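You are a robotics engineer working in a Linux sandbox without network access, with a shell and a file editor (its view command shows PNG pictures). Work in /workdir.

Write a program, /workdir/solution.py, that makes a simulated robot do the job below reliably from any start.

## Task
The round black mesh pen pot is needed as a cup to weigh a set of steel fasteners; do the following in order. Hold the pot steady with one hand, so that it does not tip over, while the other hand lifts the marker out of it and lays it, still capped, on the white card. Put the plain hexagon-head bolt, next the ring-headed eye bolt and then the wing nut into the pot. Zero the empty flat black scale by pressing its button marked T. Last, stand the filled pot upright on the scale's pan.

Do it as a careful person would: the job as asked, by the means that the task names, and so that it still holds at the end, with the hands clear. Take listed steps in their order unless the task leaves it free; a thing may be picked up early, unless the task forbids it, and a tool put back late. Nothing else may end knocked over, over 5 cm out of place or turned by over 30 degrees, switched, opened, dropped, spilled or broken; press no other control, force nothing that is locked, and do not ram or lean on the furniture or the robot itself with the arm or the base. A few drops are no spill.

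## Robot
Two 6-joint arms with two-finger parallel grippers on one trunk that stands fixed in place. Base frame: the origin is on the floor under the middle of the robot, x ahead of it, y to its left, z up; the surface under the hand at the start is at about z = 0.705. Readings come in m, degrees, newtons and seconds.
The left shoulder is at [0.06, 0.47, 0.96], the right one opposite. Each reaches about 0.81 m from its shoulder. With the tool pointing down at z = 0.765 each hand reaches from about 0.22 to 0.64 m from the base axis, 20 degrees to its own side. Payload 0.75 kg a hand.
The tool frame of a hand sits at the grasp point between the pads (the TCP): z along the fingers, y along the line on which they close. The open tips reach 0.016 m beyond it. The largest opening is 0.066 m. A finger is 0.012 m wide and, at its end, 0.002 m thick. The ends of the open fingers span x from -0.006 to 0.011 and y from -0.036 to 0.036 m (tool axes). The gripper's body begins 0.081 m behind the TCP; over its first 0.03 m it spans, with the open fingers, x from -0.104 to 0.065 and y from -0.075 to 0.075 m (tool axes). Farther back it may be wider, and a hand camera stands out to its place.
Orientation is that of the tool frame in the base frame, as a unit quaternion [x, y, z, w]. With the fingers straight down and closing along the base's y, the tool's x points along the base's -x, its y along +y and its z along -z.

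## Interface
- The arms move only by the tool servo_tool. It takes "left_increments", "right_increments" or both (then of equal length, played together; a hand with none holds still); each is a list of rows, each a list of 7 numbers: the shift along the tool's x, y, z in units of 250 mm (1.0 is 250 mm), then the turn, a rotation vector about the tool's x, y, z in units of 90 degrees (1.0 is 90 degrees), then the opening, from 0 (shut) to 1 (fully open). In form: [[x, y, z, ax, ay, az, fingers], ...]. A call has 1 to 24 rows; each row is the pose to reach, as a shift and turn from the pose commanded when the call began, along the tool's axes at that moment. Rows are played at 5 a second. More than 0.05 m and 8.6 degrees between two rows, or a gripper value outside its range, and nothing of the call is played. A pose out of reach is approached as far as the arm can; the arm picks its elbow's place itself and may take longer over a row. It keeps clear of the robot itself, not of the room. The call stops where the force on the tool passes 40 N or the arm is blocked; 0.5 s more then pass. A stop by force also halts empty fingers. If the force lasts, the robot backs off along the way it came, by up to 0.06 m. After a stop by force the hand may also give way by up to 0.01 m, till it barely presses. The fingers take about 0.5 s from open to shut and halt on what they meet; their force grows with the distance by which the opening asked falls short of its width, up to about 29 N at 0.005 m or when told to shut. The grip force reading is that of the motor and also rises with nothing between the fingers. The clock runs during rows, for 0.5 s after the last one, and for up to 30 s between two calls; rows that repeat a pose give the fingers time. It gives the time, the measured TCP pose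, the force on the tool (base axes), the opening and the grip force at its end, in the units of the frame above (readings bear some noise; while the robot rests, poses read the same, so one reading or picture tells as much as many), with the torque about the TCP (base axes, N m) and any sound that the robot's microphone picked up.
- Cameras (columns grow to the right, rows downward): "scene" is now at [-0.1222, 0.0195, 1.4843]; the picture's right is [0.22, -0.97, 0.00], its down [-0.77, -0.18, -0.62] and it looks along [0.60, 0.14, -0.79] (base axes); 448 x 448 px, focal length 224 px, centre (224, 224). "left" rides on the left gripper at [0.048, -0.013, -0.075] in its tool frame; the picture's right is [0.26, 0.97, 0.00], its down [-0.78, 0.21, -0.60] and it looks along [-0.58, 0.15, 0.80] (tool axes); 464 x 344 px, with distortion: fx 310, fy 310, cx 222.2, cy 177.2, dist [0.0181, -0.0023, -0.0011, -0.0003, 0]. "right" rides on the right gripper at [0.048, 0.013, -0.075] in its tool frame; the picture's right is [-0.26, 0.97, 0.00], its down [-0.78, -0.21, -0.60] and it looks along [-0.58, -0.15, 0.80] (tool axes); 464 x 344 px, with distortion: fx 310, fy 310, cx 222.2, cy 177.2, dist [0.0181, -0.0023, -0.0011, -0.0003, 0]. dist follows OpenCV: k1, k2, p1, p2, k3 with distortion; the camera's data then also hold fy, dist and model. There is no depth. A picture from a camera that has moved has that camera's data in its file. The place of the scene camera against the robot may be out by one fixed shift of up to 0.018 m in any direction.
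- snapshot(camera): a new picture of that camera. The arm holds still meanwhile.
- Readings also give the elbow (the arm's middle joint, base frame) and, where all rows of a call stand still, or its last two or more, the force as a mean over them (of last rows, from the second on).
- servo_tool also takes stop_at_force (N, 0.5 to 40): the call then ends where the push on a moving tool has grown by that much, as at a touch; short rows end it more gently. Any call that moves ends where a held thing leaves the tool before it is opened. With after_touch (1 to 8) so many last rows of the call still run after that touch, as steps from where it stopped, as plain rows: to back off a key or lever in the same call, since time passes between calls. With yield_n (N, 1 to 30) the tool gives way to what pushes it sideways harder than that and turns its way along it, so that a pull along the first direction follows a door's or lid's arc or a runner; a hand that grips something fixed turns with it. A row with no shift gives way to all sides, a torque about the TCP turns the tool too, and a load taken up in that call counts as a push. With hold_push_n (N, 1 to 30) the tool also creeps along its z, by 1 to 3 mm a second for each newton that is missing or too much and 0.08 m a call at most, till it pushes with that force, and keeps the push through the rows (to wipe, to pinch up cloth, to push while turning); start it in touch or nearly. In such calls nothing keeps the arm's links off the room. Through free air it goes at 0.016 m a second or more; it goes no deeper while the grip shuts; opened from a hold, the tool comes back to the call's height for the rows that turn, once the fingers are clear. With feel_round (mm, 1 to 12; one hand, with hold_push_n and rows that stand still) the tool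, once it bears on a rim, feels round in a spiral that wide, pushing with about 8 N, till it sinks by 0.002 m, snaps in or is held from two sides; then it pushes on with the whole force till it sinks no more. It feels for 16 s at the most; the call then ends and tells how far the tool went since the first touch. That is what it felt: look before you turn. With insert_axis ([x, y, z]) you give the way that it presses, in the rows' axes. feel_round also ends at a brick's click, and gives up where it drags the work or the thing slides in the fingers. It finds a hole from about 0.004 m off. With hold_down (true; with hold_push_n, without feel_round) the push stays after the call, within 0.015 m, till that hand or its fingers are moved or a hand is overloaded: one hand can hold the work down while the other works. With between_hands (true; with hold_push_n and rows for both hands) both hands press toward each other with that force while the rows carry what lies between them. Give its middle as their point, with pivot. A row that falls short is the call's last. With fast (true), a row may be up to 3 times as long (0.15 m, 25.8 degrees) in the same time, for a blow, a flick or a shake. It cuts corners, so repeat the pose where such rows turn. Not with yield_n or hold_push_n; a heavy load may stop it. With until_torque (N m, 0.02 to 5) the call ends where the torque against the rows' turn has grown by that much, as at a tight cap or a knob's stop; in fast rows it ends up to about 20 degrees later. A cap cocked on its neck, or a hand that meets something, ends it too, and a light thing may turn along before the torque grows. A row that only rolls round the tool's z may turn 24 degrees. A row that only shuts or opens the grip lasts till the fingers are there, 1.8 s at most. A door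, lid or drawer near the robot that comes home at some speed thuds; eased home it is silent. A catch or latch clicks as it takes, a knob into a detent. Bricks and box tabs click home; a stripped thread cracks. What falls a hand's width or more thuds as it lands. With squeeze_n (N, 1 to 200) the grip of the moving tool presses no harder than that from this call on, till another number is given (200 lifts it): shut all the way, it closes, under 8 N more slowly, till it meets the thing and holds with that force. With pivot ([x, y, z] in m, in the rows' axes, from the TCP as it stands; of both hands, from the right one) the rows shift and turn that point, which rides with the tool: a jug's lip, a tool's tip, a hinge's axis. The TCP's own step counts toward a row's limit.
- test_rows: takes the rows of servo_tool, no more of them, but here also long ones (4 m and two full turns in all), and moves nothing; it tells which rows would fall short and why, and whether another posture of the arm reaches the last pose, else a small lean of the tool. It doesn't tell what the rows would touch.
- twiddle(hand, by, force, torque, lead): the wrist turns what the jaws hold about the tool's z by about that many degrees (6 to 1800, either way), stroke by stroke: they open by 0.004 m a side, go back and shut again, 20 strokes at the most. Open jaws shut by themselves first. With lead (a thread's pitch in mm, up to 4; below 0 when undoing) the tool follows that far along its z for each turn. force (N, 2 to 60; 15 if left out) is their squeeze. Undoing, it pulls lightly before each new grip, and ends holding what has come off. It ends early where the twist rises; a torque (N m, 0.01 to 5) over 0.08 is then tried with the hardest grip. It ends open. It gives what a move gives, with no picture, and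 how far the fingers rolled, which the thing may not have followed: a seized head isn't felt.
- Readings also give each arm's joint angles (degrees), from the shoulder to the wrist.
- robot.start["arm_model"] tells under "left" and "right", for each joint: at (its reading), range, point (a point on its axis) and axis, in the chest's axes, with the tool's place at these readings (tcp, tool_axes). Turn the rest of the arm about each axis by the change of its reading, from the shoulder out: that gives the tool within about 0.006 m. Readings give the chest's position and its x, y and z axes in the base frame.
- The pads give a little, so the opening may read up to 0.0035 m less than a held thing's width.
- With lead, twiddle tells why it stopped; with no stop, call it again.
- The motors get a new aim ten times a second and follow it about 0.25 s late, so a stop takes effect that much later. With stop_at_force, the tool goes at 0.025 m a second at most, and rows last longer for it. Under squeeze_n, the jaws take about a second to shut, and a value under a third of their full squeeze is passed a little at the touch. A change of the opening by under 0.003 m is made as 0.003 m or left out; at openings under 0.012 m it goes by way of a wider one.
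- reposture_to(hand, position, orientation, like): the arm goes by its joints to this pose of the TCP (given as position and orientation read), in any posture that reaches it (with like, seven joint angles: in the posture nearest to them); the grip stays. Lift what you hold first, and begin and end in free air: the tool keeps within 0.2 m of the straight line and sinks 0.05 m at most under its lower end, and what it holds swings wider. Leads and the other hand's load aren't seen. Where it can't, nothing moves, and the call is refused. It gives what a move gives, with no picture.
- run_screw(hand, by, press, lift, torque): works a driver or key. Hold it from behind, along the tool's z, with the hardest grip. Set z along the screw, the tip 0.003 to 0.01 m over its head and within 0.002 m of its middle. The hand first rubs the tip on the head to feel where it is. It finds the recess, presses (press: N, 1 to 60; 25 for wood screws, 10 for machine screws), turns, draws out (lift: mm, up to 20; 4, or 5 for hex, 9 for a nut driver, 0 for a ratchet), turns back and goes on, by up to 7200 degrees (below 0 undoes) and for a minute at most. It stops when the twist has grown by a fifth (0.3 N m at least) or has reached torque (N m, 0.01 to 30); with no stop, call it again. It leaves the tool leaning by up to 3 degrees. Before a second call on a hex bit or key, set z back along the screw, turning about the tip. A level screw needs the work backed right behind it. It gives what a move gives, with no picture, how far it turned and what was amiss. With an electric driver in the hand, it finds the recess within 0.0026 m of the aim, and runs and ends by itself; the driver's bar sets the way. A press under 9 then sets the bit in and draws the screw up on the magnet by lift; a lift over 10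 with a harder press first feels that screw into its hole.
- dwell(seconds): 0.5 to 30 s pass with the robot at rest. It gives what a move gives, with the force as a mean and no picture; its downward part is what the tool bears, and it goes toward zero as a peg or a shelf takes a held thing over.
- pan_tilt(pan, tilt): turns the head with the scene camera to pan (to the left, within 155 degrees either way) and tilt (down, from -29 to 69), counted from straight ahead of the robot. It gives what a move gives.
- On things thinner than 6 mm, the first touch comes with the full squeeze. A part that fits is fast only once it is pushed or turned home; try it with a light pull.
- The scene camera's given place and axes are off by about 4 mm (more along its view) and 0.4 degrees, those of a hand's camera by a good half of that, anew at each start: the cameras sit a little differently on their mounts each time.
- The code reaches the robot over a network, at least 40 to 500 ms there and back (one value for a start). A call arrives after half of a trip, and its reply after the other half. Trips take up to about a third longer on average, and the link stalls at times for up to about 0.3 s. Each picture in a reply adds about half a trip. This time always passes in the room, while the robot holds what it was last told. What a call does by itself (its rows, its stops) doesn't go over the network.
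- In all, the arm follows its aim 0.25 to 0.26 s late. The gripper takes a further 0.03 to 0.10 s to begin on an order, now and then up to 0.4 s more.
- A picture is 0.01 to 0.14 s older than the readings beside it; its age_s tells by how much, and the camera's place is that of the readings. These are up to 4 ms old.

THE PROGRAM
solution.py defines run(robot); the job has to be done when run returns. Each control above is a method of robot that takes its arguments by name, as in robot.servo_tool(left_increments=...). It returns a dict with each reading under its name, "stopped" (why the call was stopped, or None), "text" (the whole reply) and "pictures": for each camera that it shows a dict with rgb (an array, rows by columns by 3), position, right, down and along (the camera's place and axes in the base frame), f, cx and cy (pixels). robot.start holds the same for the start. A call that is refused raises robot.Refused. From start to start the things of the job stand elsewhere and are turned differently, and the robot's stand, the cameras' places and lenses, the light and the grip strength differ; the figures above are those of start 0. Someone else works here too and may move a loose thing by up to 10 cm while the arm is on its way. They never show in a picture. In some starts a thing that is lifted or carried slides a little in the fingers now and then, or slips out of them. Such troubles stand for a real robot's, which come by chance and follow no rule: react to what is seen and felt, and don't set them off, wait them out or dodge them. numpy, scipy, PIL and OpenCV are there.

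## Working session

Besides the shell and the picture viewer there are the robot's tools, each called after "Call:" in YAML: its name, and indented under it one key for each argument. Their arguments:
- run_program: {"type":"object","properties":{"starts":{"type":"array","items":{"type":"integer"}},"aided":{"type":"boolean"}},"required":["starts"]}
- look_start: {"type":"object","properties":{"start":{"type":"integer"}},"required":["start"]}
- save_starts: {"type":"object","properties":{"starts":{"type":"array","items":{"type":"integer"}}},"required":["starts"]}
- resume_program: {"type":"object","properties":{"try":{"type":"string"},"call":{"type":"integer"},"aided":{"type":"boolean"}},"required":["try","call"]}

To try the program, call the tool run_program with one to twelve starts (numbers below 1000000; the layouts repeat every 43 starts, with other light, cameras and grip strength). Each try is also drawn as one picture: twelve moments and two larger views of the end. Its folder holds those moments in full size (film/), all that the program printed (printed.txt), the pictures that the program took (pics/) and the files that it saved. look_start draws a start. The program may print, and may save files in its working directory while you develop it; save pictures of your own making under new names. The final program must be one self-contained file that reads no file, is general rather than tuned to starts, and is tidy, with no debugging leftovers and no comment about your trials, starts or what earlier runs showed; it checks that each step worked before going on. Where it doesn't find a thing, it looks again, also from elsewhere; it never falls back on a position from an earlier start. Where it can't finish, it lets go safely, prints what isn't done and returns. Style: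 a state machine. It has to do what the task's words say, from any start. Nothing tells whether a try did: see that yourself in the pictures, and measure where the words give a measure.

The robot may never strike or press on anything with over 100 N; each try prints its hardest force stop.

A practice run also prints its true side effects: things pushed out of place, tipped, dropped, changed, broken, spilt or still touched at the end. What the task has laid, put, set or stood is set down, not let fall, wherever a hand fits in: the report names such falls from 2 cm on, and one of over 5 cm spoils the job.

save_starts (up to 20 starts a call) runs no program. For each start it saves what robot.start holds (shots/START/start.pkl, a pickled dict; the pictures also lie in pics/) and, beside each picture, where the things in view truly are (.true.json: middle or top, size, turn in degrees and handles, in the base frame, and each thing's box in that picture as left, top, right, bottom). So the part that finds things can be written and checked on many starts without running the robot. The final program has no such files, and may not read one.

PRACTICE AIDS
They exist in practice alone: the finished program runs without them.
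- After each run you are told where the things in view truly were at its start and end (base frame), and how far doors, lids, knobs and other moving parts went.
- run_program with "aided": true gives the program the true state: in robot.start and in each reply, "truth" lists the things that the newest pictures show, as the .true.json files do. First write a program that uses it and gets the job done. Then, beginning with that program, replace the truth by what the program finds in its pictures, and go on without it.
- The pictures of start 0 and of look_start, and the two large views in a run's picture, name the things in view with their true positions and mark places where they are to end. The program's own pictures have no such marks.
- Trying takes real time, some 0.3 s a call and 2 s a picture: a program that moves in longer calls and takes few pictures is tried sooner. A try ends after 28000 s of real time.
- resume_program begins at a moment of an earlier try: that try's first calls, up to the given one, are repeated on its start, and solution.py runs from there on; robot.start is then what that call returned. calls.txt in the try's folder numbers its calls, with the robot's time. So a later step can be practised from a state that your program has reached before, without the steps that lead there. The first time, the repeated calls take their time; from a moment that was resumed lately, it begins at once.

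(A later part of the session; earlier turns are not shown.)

```bash
cd /workdir; cat parts/p5b_plans.py
```

```text
# ---------------------------------------------------------------------------------------------
# Planning: each plan is the cheapest of many candidate postures that are in reach and clear
# ---------------------------------------------------------------------------------------------

class Setback(Exception):
    """A step did not work; the state machine decides how to go on."""


class NoWay(Setback):
    """No plan was found."""


Plan = namedtuple("Plan", "cost side p R")   # a tool pose for one hand

OPEN_SIGHT = np.array([-0.006, 0, 0.02])   # toward where a camera sees best, in tool axes, with the fingers open
FULL_SIGHT = np.array([0.022, 0, 0.02])    # and with something between them
JOINT_WEIGHT = np.array([2, 2, 2, 0.7, 1, 0.5])
NO_LOAD = np.zeros((0, 3))
ABOVE = 0.08 * UP   # from where a hand comes straight down on its work


def travel(a, b):
    return np.linalg.norm((a - b) * JOINT_WEIGHT, axis=-1)


class Space:
    """What one arm has to keep clear of. Its fingers, though nothing else, may meet what is `touched`."""

    def __init__(self, arm, obstacles, clutter, touched=()):
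        self.side, self.stops = arm.side, arm.stops
        self.obstacles, self.clutter, self.touched = list(obstacles), clutter, list(touched)

    def cost(self, p, R, opening, base=0.0, load=NO_LOAD, room=0.025, keep=400):
        """The base cost plus how cramped each pose is; infinite where it is impossible or not among the best."""
        q = inverse(self.side, p, R)
        margin = joint_margin(q)
        strain = 2 * shortfall(margin, 12 * DEG) + shortfall(q[:, 2] - JOINT_LOW[2], STRETCHED - JOINT_LOW[2])
        strain += sum(8 * shortfall(travel(q, stop), 0.8) for stop in self.stops)
        cost = np.where(margin > 0, base + strain, np.inf)
        order = np.argsort(cost)[:np.isfinite(cost).sum()]
        result = np.full(len(q), np.inf)
        for chosen in np.array_split(order, len(order) // keep + 1) if len(order) else []:
            if result.min() + 1 < cost[chosen[0]]:
                break
            body = arm_gap(self.side, q[chosen], BODY_POINTS, self.obstacles + self.touched)
            fingers = gap(place(p[chosen], R[chosen], np.vstack([finger_points(opening), load])), self.obstacles)
            crowded = self.clutter(place(p[chosen], R[chosen], hand_points(opening))).min(-1)
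            cramp = 8 * shortfall(body, room) + 8 * shortfall(fingers, room / 2) + 3 * shortfall(crowded, 0.025)
            result[chosen] = np.where((body > room / 3) & (fingers > room / 10), cost[chosen] + cramp, np.inf)
        return result

    def best(self, p, R, cost, what):
        if not np.isfinite(cost).any():
            raise NoWay(f"the {self.side} hand has no way to {what}")
        i = cost.argmin()
        return Plan(cost[i], self.side, p[i], R[i])


def reach_cost(side, p, R):
    """The cost of a pose in free air, by its joints alone."""
    margin = joint_margin(inverse(side, p, R))
    return np.where(margin > 0, shortfall(margin, 10 * DEG), np.inf)


def look_poses(side, target, distances, leans, sight):
    """Tool poses in which a hand's camera sees the target, and the directions from it to the camera."""
    distance, lean, azimuth, roll = choices(distances, np.multiply(leans, DEG), np.arange(0, 360, 30) * DEG,
                                            np.arange(0, 360, 20) * DEG)
    back = np.cos(lean)[:, None] * UP + np.sin(lean)[:, None] * heading(azimuth)
    R = tool_frame(-back, heading(roll)) @ tool_frame(sight - CAMERA_AT[side], np.eye(3)[1]).T
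    p = target + distance[:, None] * back - R @ CAMERA_AT[side]
    usable = np.isfinite(reach_cost(side, p, R)) & ((lean > 0) | (azimuth == 0))
    return p[usable], R[usable], back[usable]


def parking(side):
    p = np.array([0.3, 0.44 * np.sign(SHOULDER[side][1]), 1.05])
    return inverse(side, p, tool_frame([0.15, 0, -1], np.eye(3)[1]))


def plan_survey_look(arm, space, target, used):
    """A safe posture for looking at the target that differs most from those already used."""
    p, R, _ = look_poses(arm.side, target, (0.3, 0.38), (0, 20, 35, 45), OPEN_SIGHT)
    q = inverse(arm.side, p, R)
    safe = (arm_gap(arm.side, q, arm.points(), space.obstacles) > 0.04) & (np.abs(q[:, 3]) < 80 * DEG) & (p[:, 0] < 0.6)
    safe &= q[:, 2] > STRETCHED
    novelty = np.min([travel(q, other) for other in used], 0) if used else 0
    return space.best(p, R, np.where(safe, 0.2 * travel(q, arm.q) - novelty, np.inf), "look")


def plan_look(arm, space, target, radius, distances, screens, shunned=()):
    """A pose from which the camera sees all within radius of the target, past the screening obstacles,
    as steeply as may be and not from the shunned directions."""
    p, R, back = look_poses(arm.side, target, distances, (0, 12, 24, 34, 44), FULL_SIGHT if arm.held else OPEN_SIGHT)
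    if not len(p):
        raise NoWay(f"the {arm.side} hand cannot get near enough to look")
    eye, aims = p + R @ CAMERA_AT[arm.side], np.vstack([target, target + ring(radius, 0.0, 4)[0]])
    rays = aims[:, None] + np.linspace(0.04, 1, 17)[:, None] * (eye[:, None] - aims)[:, :, None]
    base = (0.25 * travel(inverse(arm.side, p, R), arm.q) + 6 * (1 - back[:, 2])
            + 4 * np.linalg.norm(eye - target, axis=-1) + 2 * (gap(rays, screens) < 0.008).sum(-1)
            + 0.4 * (space.clutter(rays).min(-1) < 0).sum(-1))
    for direction in shunned:
        base += 6 * shortfall(np.linalg.norm(back - direction, axis=-1), 40 * DEG)
    return space.best(p, R, space.cost(p, R, max(arm.order, arm.width), base, arm.load, room=0.06), "look")


RAISED = ((0, 0), (7, 0), (16, 0), (28, 0), (35, 25))   # degrees at the shoulder and at the elbow


def plan_route(arm, goal, space, wanted=0.035):
    """Postures through which the arm gets to the goal: straight, or raised or drawn in on the way."""
    start, points, obstacles = arm.q, arm.points(), space.obstacles + space.touched
    end_gaps = arm_gap(arm.side, np.array([start, goal]), points, obstacles)

    def waypoints(q):
        p, R = forward(arm.side, q)
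        inward = unit((SHOULDER[arm.side] - p) * (1, 1, 0))
        drawn_in = inverse(arm.side, p + np.array([-0.07 * R[:, 2], 0.09 * inward + 0.02 * UP]), R)
        raised = q + np.array([(0, -up, bend, 0, 0, 0) for up, bend in RAISED]) * DEG
        return np.clip([*raised, *drawn_in], JOINT_LOW, JOINT_HIGH)

    paths = np.array([(start, first, last, goal) for first in waypoints(start) for last in waypoints(goal)])
    lengths = travel(paths[:, 1:], paths[:, :-1])
    best, best_cost = None, np.inf
    for path, length in sorted(zip(paths, lengths), key=lambda pair: pair[1].sum()):
        if length.sum() >= best_cost:
            break
        fine = np.vstack([np.linspace(a, b, 2 + int(n / 0.06)) for a, b, n in zip(path, path[1:], length)])
        p, R = forward(arm.side, fine)
        needed = np.minimum(wanted, np.min(end_gaps + 0.3 * np.linalg.norm(p[:, None] - p[[0, -1]], axis=-1), 1))
        lack = np.max(needed - arm_gap(arm.side, fine, points, obstacles))
        cost = length.sum() + 300 * max(lack - 0.003, 0) + 3 * shortfall(space.clutter(place(p, R, points)).min(), 0.03)
        if lack < 0.02 and cost < best_cost:
            best, best_cost = path[1:], cost
    if best is None:
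        raise NoWay(f"the {arm.side} arm has no clear way")
    return best


# How each thing that lies on the table is gripped: where along it, its height and thickness there, the
# opening to come with, the best pitch (wrist toward its x), and how far askew the fingers shut on it well.
Grip = namedtuple("Grip", "spot height thickness opening pitch skew")
GRIPS = {"bolt": Grip(0.012, 0.006, 0.010, 0.028, 30 * DEG, 30 * DEG),
         "eye bolt": Grip(0.020, 0.004, 0.008, 0.026, 33 * DEG, 30 * DEG),
         "wing nut": Grip(0.0, 0.005, 0.012, 0.030, 0.0, 45 * DEG),
         "tipped wing nut": Grip(0.0, 0.005, 0.010, 0.030, 0.0, 20 * DEG),
         "marker": Grip(0.0, 0.009, 0.018, 0.038, 0.0, 15 * DEG)}
HOVER = 0.035
MOST_SKEW = 45 * DEG
RELEASE = 0.008   # by how much the fingers open in the pot


def opening_for(thing, R):
    """Fingers that come down far askew on a thing have to be wider apart."""
    grip = GRIPS[thing.form]
    return grip.opening + 0.01 * (np.abs(R[..., 1] @ heading(thing.yaw)) > np.sin(grip.skew + DEG))


def grip_plans(space, thing):
    """The best ways to grip a thing that lies on the table with the fingertips, each with another pitch."""
    grip = GRIPS[thing.form]
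    pitch, roll, skew, facing = choices(np.arange(-44, 45, 11) * DEG, np.arange(-36, 37, 6) * DEG,
                                        np.union1d(np.linspace(-1, 1, 7) * grip.skew, (-MOST_SKEW, MOST_SKEW)), (-1, 1))
    along = heading(thing.yaw + skew)
    R = spin(roll[:, None] * along) @ tool_frame(-np.cos(pitch)[:, None] * UP - np.sin(pitch)[:, None] * along,
                                                 facing[:, None] * np.cross(UP, along))
    ends = finger_corners(grip.thickness)[:, 0].reshape(-1, 3) - FINGER_END
    end_height = -place(np.zeros(3), R, ends)[..., 2].min(-1)
    # With the head behind the fingers the grip is nearer to it, so that more of the shank goes ahead.
    spot = np.where(pitch < 0, min(grip.spot, 0.008), grip.spot)
    end = thing.point(0, 0, grip.height) + np.outer(spot, heading(thing.yaw))
    p = end + ((end_height - grip.height) / R[:, 2, 2])[:, None] * R[..., 2] - R @ FINGER_END
    base = (np.abs(pitch - grip.pitch) / (60 * DEG) + (pitch / (42 * DEG)) ** 6 + (skew / grip.skew) ** 2
            + (roll / (grip.thickness * 1500 * DEG)) ** 2 + (roll / (23 * DEG)) ** 6
            + reach_cost(space.side, p + ABOVE, R))
    openings = opening_for(thing, R)
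    cost = np.min([space.cost(p, R, value, np.where(openings == value, base, np.inf)) for value in set(openings)], 0)
    best = [np.where(pitch == value, cost, np.inf).argmin() for value in np.unique(pitch[np.isfinite(cost)])]
    return sorted((Plan(cost[i], space.side, p[i], R[i]) for i in best), key=lambda plan: plan.cost)


def held_points(thing, p, R):
    """Where a fastener's corners are in the tool frame, once the fingers have shut on it and lined it up."""
    along = unit(np.cross(R[:, 1], UP))
    along *= np.sign(along @ heading(thing.yaw))
    spot = (p + R @ FINGER_END - thing.p) @ heading(thing.yaw)
    lined_up = Thing(thing.form, thing.p + spot * (heading(thing.yaw) - along), np.arctan2(along[1], along[0]))
    aside = (lined_up.point(spot, 0, GRIPS[thing.form].height) - p) @ R[:, 1]
    return (corners_of(lined_up) - p) @ R - (0, aside, 0)


def letting_go(load, width):
    """The opening at which all of the load that lies behind the fingertips can fall past them."""
    return max(width + RELEASE, 2 * np.abs(load[load[:, 2] < TIP - 0.01, 1]).max(initial=0) + RELEASE / 2)


def plan_insertion(space, pot, load, width):
    """The pose that brings the load deepest into the pot, with the fingers free to let go of it."""
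    opening = letting_go(load, width)
    R = pointing_down(*choices(np.arange(0, 360, 20) * DEG, np.arange(1, 66, 9) * DEG,
                               np.arange(0, 360, 20) * DEG))
    R = R[np.isfinite(reach_cost(space.side, pot.p + POT_HEIGHT * UP, R))]
    middle, points = (load.min(0) + load.max(0)) / 2, np.vstack([load, finger_points(opening)])
    poses = []
    for share in (0.0, 0.4, 0.7, 0.85, 1.0):
        anchor = share * middle + (1 - share) * np.array([0, 0, -0.012])
        around = place(np.zeros(3), R, points - anchor)
        radius = level_distance(around)
        level = np.where(np.abs(radius - POT_RADIUS + 0.002) < 0.0065, POT_HEIGHT + 0.005, 0.03)
        level[:, :len(load)] = 0.025
        height = (level - around[..., 2]).max(1)
        play = POT_INSIDE - radius[:, :len(load)].max(1)
        fall = height + R[:, 2] @ (middle - anchor)
        base = 40 * fall + 5 * shortfall(play, 0.014) + 3 * shortfall(POT_HEIGHT - fall, 0.03)
        poses.append((pot.p + height[:, None] * UP - R @ anchor, R, np.where(play > 0.002, base, np.inf)))
    p, R, base = (np.concatenate(column) for column in zip(*poses))
    base = base + reach_cost(space.side, p + 0.11 * UP, R)
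    return space.best(p, R, space.cost(p, R, opening, base, room=0.02), "reach into the pot")


def plan_press(space, scale):
    """The pose in which the shut fingertips rest on the scale's button."""
    yaw, lean, azimuth = choices(np.arange(0, 360, 20) * DEG, np.array([1, 12, 24, 34]) * DEG,
                                 np.arange(0, 360, 30) * DEG)
    R = pointing_down(yaw, lean, azimuth)
    p = scale.point(*BUTTON_AT, BUTTON_HEIGHT) + 0.005 * np.sin(lean)[:, None] * UP - R @ FINGER_END
    base = ((lean / (15 * DEG)) ** 2 + 0.3 * np.abs(inverse(space.side, p, R)[:, 5])
            + reach_cost(space.side, p + ABOVE, R))
    return space.best(p, R, space.cost(p, R, 0.0, base), "reach the button")


PINCH_OPENING = 0.028
POT_TRAVEL = TABLE + 0.046   # the level on which the pot is carried


def pinch_poses(space, pot, depth, most_tilt):
    """Poses with one finger in the pot and one outside, their tips that deep; with their costs."""
    bearing, tilt, facing = choices(np.arange(0, 360, 12) * DEG, np.linspace(-most_tilt, most_tilt, 13), (-1, 1))
    outward, onward = heading(bearing), heading(bearing + np.pi / 2)
    R = tool_frame(np.sin(tilt)[:, None] * onward - np.cos(tilt)[:, None] * UP, facing[:, None] * outward)
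    # The stretch of the flat finger that meets the round wall is centred on the pinch's bearing.
    z = np.linspace(TIP, -0.04, 57)
    edges = np.vstack([np.c_[np.interp(-z, -FINGER[:, 0], FINGER[:, k]), 0 * z, z] for k in (1, 2)]) - FINGER_END
    edges = place(np.zeros(3), R, edges)
    ahead = np.where(edges[..., 2] < depth, dot(edges, onward[:, None]), np.nan)
    low, high = np.nanmin(ahead, 1), np.nanmax(ahead, 1)
    radius = (POT_RADIUS + np.sqrt(POT_INSIDE ** 2 - np.minimum((high - low) / 2, 0.03) ** 2)) / 2
    p = (pot.p + radius[:, None] * outward - ((low + high) / 2)[:, None] * onward + (POT_HEIGHT - depth) * UP
         - R @ FINGER_END)
    base = (tilt / (28 * DEG)) ** 2 + reach_cost(space.side, p + ABOVE, R)
    return p, R, space.cost(p, R, PINCH_OPENING, base, keep=1000)


Carry = namedtuple("Carry", "cost pinch setting foot")   # the poses at both ends, and the pot's new place


def plan_carry(space, pot, goal):
    """The best pinch and the pose with which one hand stands the pot at the goal, or very near it."""
    p, R, cost = pinch_poses(space, pot, 0.022, 48 * DEG)
    space.best(p, R, cost, "pinch the pot")
    p, R, cost = (values[np.isfinite(cost)] for values in (p, R, cost))
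    yaw, nearer = choices(np.arange(-75, 76, 15) * DEG, (0.0, 0.015))
    feet = goal + nearer[:, None] * unit((SHOULDER[space.side] - goal) * (1, 1, 0))

    def carried(share, lift):
        swivel = turn(2, share * yaw)
        return pot.p + share * (feet - pot.p) + lift * UP + apply(swivel, (p - pot.p)[:, None]), swivel @ R[:, None]

    base = (yaw / (60 * DEG)) ** 2 + 30 * nearer + reach_cost(space.side, *carried(1, 0))
    base += sum(reach_cost(space.side, *carried(share, 0.06)) for share in (0.33, 0.66, 1))
    rows, way = np.arange(len(p)), base.argmin(1)
    end_p, end_R = (values[rows, way] for values in carried(1, 0))
    cost = space.cost(end_p, end_R, PINCH_OPENING, cost + base[rows, way], keep=1000)
    setting, i = space.best(end_p, end_R, cost, "carry the pot there"), cost.argmin()
    return Carry(cost[i], Plan(cost[i], space.side, p[i], R[i]), setting, feet[way[i]])


MARKER_OPENING = 0.042
MARKER_PAD = np.array([0.003, 0.0, 0.009])   # where the marker's axis crosses the pads
MARKER_HOLD = 0.013                          # and how far that is from the cap's end


def marker_lift(marker):
    """The move that takes the marker out of the pot: steeper than its axis, so that it leaves the rim."""
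    return 0.125 * unit(marker.axis + 0.6 * UP)


def held_marker(marker, p, R):
    """Where the marker's corners are in the tool frame, once the fingers have shut on its cap and lined it up."""
    axis = unit(marker.axis @ R * (1, 0, 1))
    return Marker((marker.point(MARKER_HOLD) - p) @ R * (1, 0, 1) + MARKER_HOLD * axis, axis, marker.score).corners()


def laying_poses(space, card, load):
    """Poses that lay the marker, whose corners in the tool frame are the load, on the card; with costs."""
    middle = load.mean(0)
    axis = np.linalg.svd(load - middle, full_matrices=False)[2][0]
    skew, half, roll = choices(np.arange(-45, 46, 15) * DEG, (0, np.pi), np.arange(-36, 37, 12) * DEG)
    along = heading(card.yaw + skew + half)
    R = spin(roll[:, None] * along) @ tool_frame(along, UP) @ tool_frame(axis, -UP).T
    p = card.p + (CARD_HEIGHT + MARKER_RADIUS) * UP - R @ middle
    base = (skew / (22 * DEG)) ** 2 + (roll / (22 * DEG)) ** 2 + reach_cost(space.side, p + ABOVE, R)
    return p, R, space.cost(p, R, 0.036, base)


Takings = namedtuple("Takings", "side cost p R")   # rows of poses: before the grip, grip, half up, up, card


def plan_takings(space, table_space, marker, card):
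    """Ways to take the marker by its cap and lay it on the card."""
    angle, bearing, facing = choices(np.arange(45, 96, 10) * DEG, np.arange(0, 360, 12) * DEG, (-1, 1))
    aside = heading(bearing) @ tool_frame(marker.axis, np.eye(3)[1]).T
    z = -np.cos(angle)[:, None] * marker.axis - np.sin(angle)[:, None] * aside
    R = tool_frame(z, facing[:, None] * np.cross(marker.axis, aside))
    p, lift = marker.point(MARKER_HOLD) - R @ MARKER_PAD, marker_lift(marker)
    path = np.stack([p - 0.05 * z + 0.015 * UP, p, p + lift / 2, p + lift], 1)
    base = ((angle - 75 * DEG) / (35 * DEG)) ** 2 + 1.5 * (1 + z[:, 2])
    cost = base + reach_cost(space.side, path[:, 2:], R[:, None]).sum(1)
    for k in (0, 1):
        cost = space.cost(path[:, k], R, MARKER_OPENING, cost, keep=1000)
    cost = space.cost(p, R, 2 * MARKER_RADIUS, cost, room=0.014, keep=1000)
    options, layings = [], {}
    for i in np.argsort(cost)[:min(np.isfinite(cost).sum(), 60)]:
        if (angle[i], facing[i]) not in layings:
            layings[angle[i], facing[i]] = laying_poses(table_space, card, (marker.corners() - p[i]) @ R[i])
        lay_p, lay_R, lay_cost = layings[angle[i], facing[i]]
        other_way = dot(lay_R[..., 0], lay_R[lay_cost.argmin(), :, 0]) < 0
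        for k in {lay_cost.argmin(), np.where(other_way, lay_cost, np.inf).argmin()}:
            if np.isfinite(lay_cost[k]):
                options.append((cost[i] + lay_cost[k], np.vstack([path[i], lay_p[k]]), [R[i]] * 4 + [lay_R[k]]))
    if not options:
        raise NoWay(f"the {space.side} hand has no way to take the marker to the card")
    return Takings(space.side, *map(np.array, zip(*options)))


def costs_beside(takings, holder, below=np.inf):
    """The costs of the takings next to the arm that holds the pot; those not below the limit are left out."""
    hopeful, cost = takings.cost < below, np.full(len(takings.cost), np.inf)
    if hopeful.any():
        q = inverse(takings.side, takings.p[hopeful], takings.R[hopeful])
        room = arm_gap(takings.side, q, hand_points(MARKER_OPENING), holder).min(1)
        cost[hopeful] = np.where(room > 0.01, takings.cost[hopeful] + 10 * shortfall(room, 0.035), np.inf)
    return cost


def plan_hold(space, pot, marker, takings):
    """The pinch that steadies the pot and leaves the most room for the marker and the hand that takes it."""
    p, R, cost = pinch_poses(space, pot, 0.015, 60 * DEG)
    rising = [marker.moved(share * marker_lift(marker)).obstacle() for share in (0, 0.3, 0.6, 1)]
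    cost = cost + 8 * shortfall(gap(place(p, R, hand_points(0.01)), rising), 0.025)
    total = np.full(len(p), np.inf)
    for i in np.argsort(cost)[:np.isfinite(cost).sum()]:
        holder = arm_obstacles(space.side, inverse(space.side, p[i], R[i]), 0.01)
        total[i] = cost[i] + costs_beside(takings, holder, total.min() - cost[i]).min()
    return space.best(p, R, total, "hold the pot beside the other hand")


def cheapest(planner, options):
    """The cheapest of the plans that the planner makes for the options."""
    plans, trouble = [], NoWay("there is nothing to choose from")
    for option in options:
        try:
            plans.append(planner(option))
        except NoWay as setback:
            trouble = setback
    if not plans:
        raise trouble
    return min(plans, key=lambda plan: plan.cost)
```

```bash
cd /workdir; cat parts/p1_geometry.py
```

```text
"""Weigh three steel fasteners in a mesh pen pot, with two soft arms and their cameras.

The program is a state machine (see Job). It first calibrates each arm and its camera against the
things on the table, then looks again before every grip and checks every step by sight or by feel.
Lengths are in metres, angles in radians, places in the base frame.
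"""
import itertools
from collections import Counter, namedtuple
from contextlib import suppress
from enum import Enum

import cv2
import numpy as np
from scipy.ndimage import distance_transform_edt, gaussian_filter, map_coordinates
from scipy.optimize import least_squares
from scipy.signal import fftconvolve
from scipy.spatial.transform import Rotation

DEG = np.pi / 180
UP = np.array([0.0, 0.0, 1.0])
SIDES = ("left", "right")

# ---------------------------------------------------------------------------------------------
# Sizes of the things and of the robot
# ---------------------------------------------------------------------------------------------

TABLE = 0.705
POT_RADIUS, POT_INSIDE, POT_HEIGHT, POT_FLOOR = 0.040, 0.036, 0.098, 0.003
SCALE_HALF, SCALE_HEIGHT = (0.110, 0.085), 0.018   # the scale's x runs from its display to its back
DISPLAY_AT, DISPLAY_HALF = (-0.086, 0.0), (0.013, 0.031)
BUTTON_AT, BUTTON_HEIGHT = (-0.086, -0.055), 0.021
PAN_AT = (0.018, 0.0)
CARD_HALF, CARD_HEIGHT = (0.0635, 0.038), 0.002
MARKER_LENGTH, MARKER_RADIUS, LABEL_END = 0.136, 0.009, 0.110

SHOULDER = {"left": np.array([0.06, 0.47, 0.96]), "right": np.array([0.06, -0.47, 0.96])}
UPPER_ARM, UPPER_BEND, FOREARM, HAND = 0.30584, 0.19579, 0.3, 0.1997
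JOINT_LOW = np.array([-96, -60, 27, -160, 14, -165]) * DEG   # clear of the stops, of the
JOINT_HIGH = np.array([96, 66, 165, 160, 121, 165]) * DEG    # straight elbow and straight wrist
STRETCHED = 48 * DEG   # with the elbow straighter than this, friction alone can read as a hard push
DECK_FRONT, DECK_TOP = 0.185, 0.835
FULL_OPENING, TIP = 0.066, 0.016

# A shut finger, section by section along the tool's z: z, x from, x to, y from, y to.
FINGER = np.array([[0.016, -0.002, 0.0085, 0.000, 0.003],
                   [0.004, -0.006, 0.011, 0.001, 0.008],
                   [-0.008, -0.010, 0.013, 0.002, 0.013],
                   [-0.020, -0.015, 0.0155, 0.003, 0.018],
                   [-0.032, -0.020, 0.018, 0.004, 0.022],
                   [-0.048, -0.027, 0.023, 0.005, 0.027],
                   [-0.060, -0.034, 0.034, 0.005, 0.029],
                   [-0.079, -0.036, 0.036, 0.005, 0.029]])
FINGER_END = np.array([0.003, 0.0, TIP])
# Edges of a fully open finger that stand out in its own camera's picture: from, to, toward the free side.
FINGER_EDGES = np.array([[(-0.0025, 0.0334, 0.0131), (-0.0131, 0.0362, -0.0164), (-1, -1, 0)],
                         [(0.0062, 0.0331, 0.0160), (0.0004, 0.0331, 0.0160), (0, -1, 0)],
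                         [(0.0087, 0.0372, 0.0131), (0.0124, 0.0452, -0.0056), (1, 0, 1)]])
# The gripper's body as boxes in the tool frame: rail, upper mount, camera, wrist.
BODY = np.array([[[-0.040, -0.078, -0.135], [0.040, 0.078, -0.079]],
                 [[-0.106, -0.030, -0.150], [-0.040, 0.030, -0.079]],
                 [[0.030, -0.028, -0.098], [0.066, 0.028, -0.068]],
                 [[-0.045, -0.035, -0.225], [0.035, 0.035, -0.135]]])
LINK_RADIUS = 0.04
CAMERA_AT = {"left": np.array([0.048, -0.013, -0.075]), "right": np.array([0.048, 0.013, -0.075])}


# ---------------------------------------------------------------------------------------------
# Geometry; the functions take single values or whole arrays of candidates
# ---------------------------------------------------------------------------------------------

def unit(v):
    v = np.asarray(v, float)
    return v / np.maximum(np.linalg.norm(v, axis=-1, keepdims=True), 1e-12)


def dot(a, b):
    return (a * b).sum(-1)


def level_distance(a, b=0.0):
    return np.linalg.norm((a - b)[..., :2], axis=-1)


def heading(angle):
    return np.stack([np.cos(angle), np.sin(angle), np.zeros_like(angle, float)], -1)


def turn(axis, angle):
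    """Rotation matrices about the x (0), y (1) or z (2) axis."""
    angle = np.asarray(angle, float)
    i, j = (axis + 1) % 3, (axis + 2) % 3
    R = np.zeros(angle.shape + (3, 3))
    R[..., axis, axis] = 1
    R[..., i, i] = R[..., j, j] = np.cos(angle)
    R[..., j, i] = np.sin(angle)
    R[..., i, j] = -np.sin(angle)
    return R


def spin(vector):
    return Rotation.from_rotvec(vector).as_matrix()


def spin_of(R):
    return Rotation.from_matrix(R).as_rotvec()


def flip(R):
    return np.swapaxes(R, -1, -2)


def apply(R, v):
    return np.einsum("...ij,...j->...i", R, v)


def place(p, R, points):
    """Points given in the frames (p, R), in the base frame."""
    return points @ flip(R) + np.asarray(p)[..., None, :]


def tool_frame(z, y):
    """Tool axes with the fingers along z, closing as nearly along y as that allows."""
    z = unit(z)
    y = unit(y - z * dot(y, z)[..., None])
    return np.stack([np.cross(y, z), y, z], -1)


def choices(*values):
    """Every combination of the values, as one array for each of them."""
    return [a.ravel() for a in np.meshgrid(*values, indexing="ij")]


def pointing_down(yaw, lean, azimuth):
    """Tool axes with the fingers down, turned by yaw and then leant about a level axis."""
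    return spin(lean[:, None] * heading(azimuth)) @ turn(2, yaw) @ np.diag([-1.0, 1.0, -1.0])


def arm_points(side, q):
    """Elbow, wrist, TCP and tool axes at the joint angles q."""
    q = np.moveaxis(np.asarray(q, float), -1, 0)
    waist = turn(2, q[0])
    elbow = SHOULDER[side] + UPPER_ARM * (waist @ turn(1, q[1] + UPPER_BEND))[..., 2]
    forearm = waist @ turn(1, q[1] + q[2])
    wrist = elbow + FOREARM * forearm[..., 2]
    R = forearm @ turn(2, q[3]) @ turn(1, q[4]) @ turn(2, q[5])
    return elbow, wrist, wrist + HAND * R[..., 2], R


def forward(side, q):
    return arm_points(side, q)[2:]


def inverse(side, p, R):
    """Joint angles for a tool pose, with the elbow up; out of reach they stretch toward it."""
    w = p - HAND * R[..., 2] - SHOULDER[side]
    bend = np.arccos(np.clip((dot(w, w) - UPPER_ARM ** 2 - FOREARM ** 2) / (2 * UPPER_ARM * FOREARM), -1, 1))
    waist = np.arctan2(w[..., 1], w[..., 0])
    upper = (np.arctan2(np.hypot(w[..., 0], w[..., 1]), w[..., 2])
             - np.arctan2(FOREARM * np.sin(bend), UPPER_ARM + FOREARM * np.cos(bend)))
    M = flip(turn(2, waist) @ turn(1, upper + bend)) @ R
    return np.stack([waist, upper - UPPER_BEND, bend + UPPER_BEND, np.arctan2(M[..., 1, 2], M[..., 0, 2]),
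                     np.arccos(np.clip(M[..., 2, 2], -1, 1)), np.arctan2(M[..., 2, 1], -M[..., 2, 0])], -1)


def joint_margin(q):
    return np.minimum(q - JOINT_LOW, JOINT_HIGH - q).min(-1)


def shoulder_distances(points):
    return np.array([level_distance(points, SHOULDER[side]) for side in SIDES])


def finger_corners(opening):
    """Corners of both fingers' sections in the tool frame: finger, section, corner, xyz."""
    return np.array([[[(x, sign * (y + opening / 2), s[0]) for x in s[1:3] for y in s[3:5]] for s in FINGER]
                     for sign in (-1, 1)])


def finger_points(opening):
    """Points that cover both fingers closely, in the tool frame."""
    corners = finger_corners(opening)
    corners = np.concatenate([corners, (corners[:, :, :2] + corners[:, :, 2:]) / 2], 2)
    return np.concatenate([corners, (corners[:, 1:] + corners[:, :-1]) / 2], 1).reshape(-1, 3)


def box_surface(low, high, spacing):
    axes = [np.linspace(a, b, int(np.ceil((b - a) / spacing)) + 1) for a, b in zip(low, high)]
    points = np.stack(choices(*axes), -1)
    return points[(np.isclose(points, low) | np.isclose(points, high)).any(1)]


BODY_POINTS = np.vstack([box_surface(low, high, 0.03) for low, high in BODY])


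def hand_points(opening):
    return np.vstack([finger_corners(opening).reshape(-1, 3), BODY_POINTS])


# Obstacles are functions that give the distance from points to their surface.

def box(p, R, low, high):
    middle, half = (np.add(low, high)) / 2, np.subtract(high, low) / 2

    def distance(points):
        d = np.abs((points - p) @ R - middle) - half
        return np.linalg.norm(np.maximum(d, 0), axis=-1) + np.minimum(d.max(-1), 0)
    return distance


def capsule(a, b, radius):
    def distance(points):
        along = np.clip((points - a) @ (b - a) / ((b - a) @ (b - a)), 0, 1)
        return np.linalg.norm(points - a - along[..., None] * (b - a), axis=-1) - radius
    return distance


def tube(foot, inner, outer, height):
    def distance(points):
        r = level_distance(points, foot)
        aside, above = np.maximum(r - outer, inner - r), points[..., 2] - foot[2] - height
        return np.hypot(np.maximum(aside, 0), np.maximum(above, 0)) + np.minimum(np.maximum(aside, above), 0)
    return distance


def table_top(points):
    return points[..., 2] - TABLE


DECK = box(np.zeros(3), np.eye(3), (-0.3, -0.62, 0.7), (DECK_FRONT, 0.62, DECK_TOP))


def arm_obstacles(side, q, opening):
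    elbow, wrist, p, R = arm_points(side, q)
    corners = finger_corners(opening)
    fingers = [corners[:, i:j + 1].reshape(-1, 3) for i, j in ((0, 2), (2, 4), (4, 7))]
    return ([box(p, R, low, high) for low, high in BODY] + [box(p, R, f.min(0), f.max(0)) for f in fingers]
            + [capsule(SHOULDER[side], elbow, LINK_RADIUS), capsule(elbow, wrist, LINK_RADIUS)])


def gap(points, obstacles):
    """The least distance between each set of points and the obstacles."""
    return np.min([obstacle(points).min(-1) for obstacle in obstacles], axis=0)


def arm_gap(side, q, points, obstacles):
    """The least distance between the obstacles and the forearm with the given points of the hand."""
    elbow, wrist, p, R = arm_points(side, q)
    forearm = elbow[..., None, :] + np.linspace(0, 1, 7)[:, None] * (wrist - elbow)[..., None, :]
    return np.minimum(gap(place(p, R, points), obstacles), gap(forearm, obstacles) - LINK_RADIUS)


def shortfall(value, wanted):
    """A cost that is 0 where the value is as large as wanted and 1 where it is 0."""
    return np.maximum(1 - value / wanted, 0) ** 2
```

```bash
cd /workdir; cat parts/p7_worker.py
```

```text
# ---------------------------------------------------------------------------------------------
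# The robot at the table: moves that keep clear of what is known, and looks that add to it
# ---------------------------------------------------------------------------------------------

# How each thing is looked at: the height aimed at, the radius to be seen and the camera's distances.
LOOKS = {"scale": (0.018, 0.11, (0.32, 0.38)),
         "card": (0.0, 0.07, (0.24, 0.29)),
         "pot": (0.09, 0.05, (0.19, 0.24, 0.29)),
         "close": (0.005, 0.035, (0.19, 0.23)),
         "wide": (0.005, 0.08, (0.30, 0.36))}
STANDING_SCORE, LYING_SCORE = 0.15, 0.3   # from which the marker counts as found in the pot and on the table
RIM_SCORE = 0.55                          # and the pot on the scale


class Worker:
    """The skills that the job's states are made of."""

    def __init__(self, robot):
        self.body, self.bench = Body(robot), Bench()
        self.arms = self.body.arms
        self.things = self.bench.things
        self.doubted = set()      # things that have to be looked for before they are used
        self.misses = Counter()   # of grips, by thing and hand
        self.alarms = {}          # where things were expected and not seen, in the present step

    def holding(self, name):
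        return next((arm for arm in self.arms.values() if arm.held == name), None)

    def free_arms(self, target):
        """The arms that hold nothing, the nearest first."""
        nearest = [self.arms[SIDES[i]] for i in np.argsort(shoulder_distances(target))]
        return [arm for arm in nearest if not arm.held]

    def space(self, arm, *touching):
        """What an arm has to keep clear of in a job for which the other one is parked, unless that is in use."""
        other = self.body.other(arm)
        obstacles = [DECK, *arm_obstacles(other.side, other.q if other.held else parking(other.side), other.width),
                     *self.bench.obstacles(touching)]
        touched = [self.bench.obstacle("pot")] if "pot" in touching else []
        (touched if "table" in touching else obstacles).append(table_top)
        return Space(arm, obstacles, self.bench.clutter, touched)

    def route(self, arm, goal):
        arm.rise()
        obstacles = [DECK, table_top, *self.body.other(arm).obstacles(), *self.bench.obstacles()]
        arm.swing(plan_route(arm, goal, Space(arm, obstacles, self.bench.clutter)))

    def park(self, arm, loaded=False):
        if (not arm.held or loaded and arm.held != "pot") and travel(arm.q, parking(arm.side)) > 0.4:
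            self.route(arm, parking(arm.side))

    def go(self, arm, p, R):
        self.park(self.body.other(arm))
        self.route(arm, inverse(arm.side, p, R))

    def approach(self, plan, hover, opening=None, above=ABOVE):
        """Bring a hand straight down to that height over its planned pose. Gives the arm."""
        arm = self.arms[plan.side]
        arm.rise()
        arm.order = arm.order if opening is None else opening
        self.go(arm, plan.p + above, plan.R)
        arm.way_out = plan.p + above, plan.R
        arm.slide(plan.p + hover * UP, plan.R)
        return arm

    # Looking

    def look_at(self, target, kind, arms=None, shunned=()):
        """Take a picture of a place with the first of the arms that can get there."""
        height, radius, distances = LOOKS[kind]
        target = np.r_[target[:2], min(target[2], TABLE + SCALE_HEIGHT) + height]
        for arm in arms or self.free_arms(target):
            arm.rise()
            arm.order = arm.order if arm.held else FULL_OPENING
            screens = self.space(arm, *[kind, "marker"] * (kind == "pot"), "scale", *FASTENERS, "table").obstacles
            barred = list(shunned)
            for _ in range(3):
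                with suppress(NoWay):
                    plan = plan_look(arm, self.space(arm), target, radius, distances, screens, barred)
                    barred.append(unit(plan.p + plan.R @ CAMERA_AT[arm.side] - target))
                    self.go(arm, plan.p, plan.R)
                    return self.body.look(arm.side)
        raise NoWay("no hand can get near enough to look")

    def update(self, view, name, reach=0.16):
        """Take a thing's place from a picture. Gives the sighting, if there is one."""
        known = self.things.get(name)
        if name == "card" and "marker" in self.things:
            view.blind |= view.cover([corners_of(self.things["marker"])], 4)
        sighting = sight(view, name, known, reach)
        if sighting:
            self.things[name] = sighting.thing
            if name == "scale" and known and not sighting.shows_display:
                sighting.thing.yaw += np.pi * round((known.yaw - sighting.thing.yaw) / np.pi)
            if name == "pot" and known and self.bench.marker:
                self.bench.marker = self.bench.marker.moved(sighting.thing.p - known.p)
        return sighting

    def locate(self, name, arms=None, shunned=()):
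        """Look for the scale, the card or the pot from one side after the other. Gives its sighting.

        After two looks in vain the arms clear the scene camera's view, and what that shows will do.
        """
        shunned = list(shunned)
        for attempt in range(5):
            for arm in self.arms.values() if attempt == 2 else ():
                self.park(arm, loaded=True)
            afar = None
            if attempt or name not in self.things:
                afar = self.update(self.body.look("scene"), name, 1.0 if attempt > 1 else 0.16)
            known, sighting = self.things.get(name), None
            target = known.p if known else self.bench.next_to_search(self.things["pot"].p, 0.25)
            with suppress(NoWay):
                view = self.look_at(target, name if known and attempt != 3 else "wide", arms, shunned)
                sighting = self.update(view, name)
                self.bench.take_in(view)
                if not sighting or sighting.thing.shift_from(known or sighting.thing) < 0.02:
                    shunned.append(unit(view.pose()[0] - target))
            sighting = sighting or (afar if attempt > 1 else None)
            if sighting and (name != "scale" or sighting.shows_display or attempt > 2):
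                self.doubted.discard(name)
                return sighting
        raise Setback(f"the {name} cannot be found")

    def known(self, name, arms=None):
        """The scale, the card or the pot; it is looked for first if its place is in doubt."""
        if name in self.doubted or name not in self.things:
            self.locate(name, arms)
        return self.things[name]

    def confirm(self, arm, name, spot=(0, 0)):
        """Check from where the hand is that a thing has stayed in place.

        Gives how far from its expected place the hand sees that spot of it.
        """
        expected = self.things[name]
        own = Sighting(self.body.look(arm.side), expected)
        if own.agrees(expected) and own.firmness > 2:
            return own.thing.point(*spot) - expected.point(*spot)
        if not own.agrees(expected) and not Sighting(self.body.look("scene"), expected).agrees(expected):
            self.raise_alarm(name)
        return np.zeros(3)

    def raise_alarm(self, name):
        """Have a thing looked for anew, unless that has been done and it was found in this very place."""
        if name not in self.alarms or self.alarms[name].shift_from(self.things[name]) > 0.008:
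            self.alarms[name] = self.things[name]
            self.doubted.add(name)
            raise Setback(f"the {name} is not seen in its place")

    def study_marker(self, arms):
        """Look at the pot from two sides for the marker in it. Gives the pictures."""
        views, shunned = [], [self.bench.marker.axis] if self.bench.marker else []
        while len(views) < 2:
            pot = self.things["pot"]
            if self.holding("pot"):
                sighting = Sighting(self.look_at(pot.p, "pot", arms, shunned), pot)
                self.things["pot"] = sighting.thing if sighting.agrees(pot) else pot
            else:
                sighting = self.locate("pot", arms, shunned)
                views = views if sighting.thing.shift_from(pot) < 0.01 or len(shunned) > 3 else []
            views.append(sighting.view)
            shunned.append(unit(sighting.view.pose()[0] - pot.point(0, 0, POT_HEIGHT)))
        return views

    def search_marker(self, centre, looks):
        """Look for the marker on the table, ever farther from a place. Tells whether two looks in a row agreed."""
        self.things.pop("marker", None)
        self.bench.doubt(centre, 0.45)
        last = None
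        while last or looks > 0:
            looks -= 1
            target, kind = (last.p, "card") if last else (self.bench.next_to_search(centre, 0.12), "wide")
            try:
                view = self.look_at(target, kind)
            except NoWay:
                last = None
                continue
            marker = marker_lying(view, last and last.p)
            if last and marker.score >= LYING_SCORE and marker.shift_from(last) < 0.015:
                self.things["marker"], self.bench.marker = marker, None
                return True
            self.bench.take_in(view)
            last = marker if marker.score >= LYING_SCORE and looks > -2 else None
        return False

    def search(self, name, centre, radius, looks=18):
        """Look for a fastener, first where there are clues to it, till a close look bears out a clue.

        Gives that sighting or None, and the poorer glimpses of it on the way.
        """
        visited, sides, glimpses = [], [], []
        for attempt in range(looks):
            clue = self.bench.clue(name, visited, 0.5 if attempt % 3 == 2 else 0.8, centre, radius)
            target = clue.p if clue else self.bench.next_to_search(centre, radius)
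            shunned = [side for place, side in zip(visited, sides) if np.linalg.norm(place - target) < 0.04]
            visited.append(target)
            try:
                view = self.look_at(target, "close" if clue else "wide", shunned=shunned)
            except NoWay:
                sides.append(UP)
                continue
            sides.append(unit(view.pose()[0] - target))
            shown = [thing for thing in self.bench.take_in(view) if thing.name == name]
            found = self.things.get(name)
            if clue and found in shown and found.shift_from(clue) < 0.03 and view.pixel_size(found.p) < 0.0009:
                return found, glimpses
            glimpses += shown
            if clue and clue.name == name and clue.score >= SURE and not attempt:
                centre, radius = clue.p, 0.12
                self.bench.doubt(centre, 0.13)
        return None, glimpses

    # Handling

    def pinch(self, plan, squeezes):
        """Take the pot by its wall. Gives the arm."""
        arm = self.approach(plan, 0.05, PINCH_OPENING)
        shift = self.confirm(arm, "pot")
        arm.slide(plan.p + shift + 0.03 * UP, plan.R, within=0.002)
        arm.slide(plan.p + shift, plan.R, speed=0.008, within=0.006, tries=1)
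        arm.settle()
        arm.grip("pot", squeezes)
        return arm

    def see_again(self, arm, thing):
        """Check from just above a thing that it still lies there. Gives its place as seen from there."""
        if thing.name == "marker":
            self.confirm(arm, "marker")
            return thing
        view = self.body.look(arm.side)
        seen = Oddness(view, Grid.around(thing.p, 0.1, 0.001), self.bench.hidden(view)).follow(thing) or thing
        if seen.score < 0.5 or seen.shift_from(thing) > 0.012:
            self.raise_alarm(thing.name)
            return thing
        return seen

    def pick(self, plan, thing):
        """Take a thing that lies on the table with the fingertips, and lift it."""
        thickness = GRIPS[thing.form].thickness
        arm = self.approach(plan, HOVER, opening_for(thing, plan.R))
        seen = self.see_again(arm, thing)
        p = plan.p + seen.p - thing.p
        self.misses[thing.name, arm.side] += 1
        # A hand that leans sideways meets the table early with its lower finger, so it shuts in two stages
        # and follows that finger down.
        roll = abs(plan.R[2, 1])
        for opening, above in ((arm.order, 0.008), (thickness + 0.007, 0.0))[:1 + (roll > 0.15)]:
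            if opening != arm.order:
                arm.set_fingers(opening)
            early = (opening - thickness) / 2 * roll
            if arm.lower(p + early * UP, plan.R, above, ease=-min(early, 0.002)) > 0.007:
                raise Setback(f"the {arm.side} hand met something over the {thing.name}")
        arm.grip(thing.name)
        arm.load = held_points(seen, p, plan.R)
        self.bench.forget(thing, thing.name)
        arm.rise()
        arm.check_hold()
        self.misses[thing.name, arm.side] -= 1

    def set_down(self, arm, p, R):
        """Lower what the hand holds till it bears in this pose, let go of it and rise.

        What can roll is let go with the fingertips clear of the table, and they leave it slowly.
        """
        arm.lower(p, R, above=0.014, below=0.022, ease=0.004)
        if arm.held != "pot":
            arm.slide(arm.pose[0] + 0.002 * UP, R, speed=0.003, tries=0)
        arm.check_hold()
        arm.release(0.016)
        arm.slide(arm.pose[0] + 0.016 * UP, R, speed=0.003, tries=0)
        arm.rise()

    def put_back(self, arm):
        """Free a hand safely: what it holds is set down where it was taken or was meant to lie."""
        p, R = arm.rest
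        if arm.held == "pot" and not len(arm.load):
            arm.release(0.016)
            arm.rise()
            self.doubted.add("pot")
            return
        if arm.held == "pot":
            arm.slide(p + (POT_TRAVEL - self.things["pot"].p[2]) * UP, R, speed=0.012)
            arm.way_out = p + ABOVE, R
        else:
            self.approach(Plan(0, arm.side, p, R), HOVER)
        self.set_down(arm, p, R)

    def carry_pot(self, carry, onto=None):
        """Stand the pot in another place: on the table, or on the thing that is named."""
        arm = self.pinch(carry.pinch, (GENTLE_SQUEEZE, FULL_SQUEEZE))
        p, R = arm.rest
        pot = self.things["pot"]
        arm.load, arm.way_out = (rod(pot.p, pot.p + POT_HEIGHT * UP, POT_RADIUS, 16) - p) @ R, None
        self.doubted.add("pot")
        arm.slide(p + (POT_TRAVEL - pot.p[2]) * UP, R, speed=0.008, within=0.005)
        arm.check_hold()
        p, R = carry.setting.p + (p - carry.pinch.p)[2] * UP, carry.setting.R
        arm.slide(p + (POT_TRAVEL - carry.foot[2]) * UP, R, speed=0.012)
        arm.check_hold()
        if onto:
            self.confirm(arm, onto)
        arm.way_out = p + ABOVE, R
        self.set_down(arm, p, R)
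        self.things["pot"] = Thing("pot", carry.foot, 0.0, level=carry.foot[2])
```

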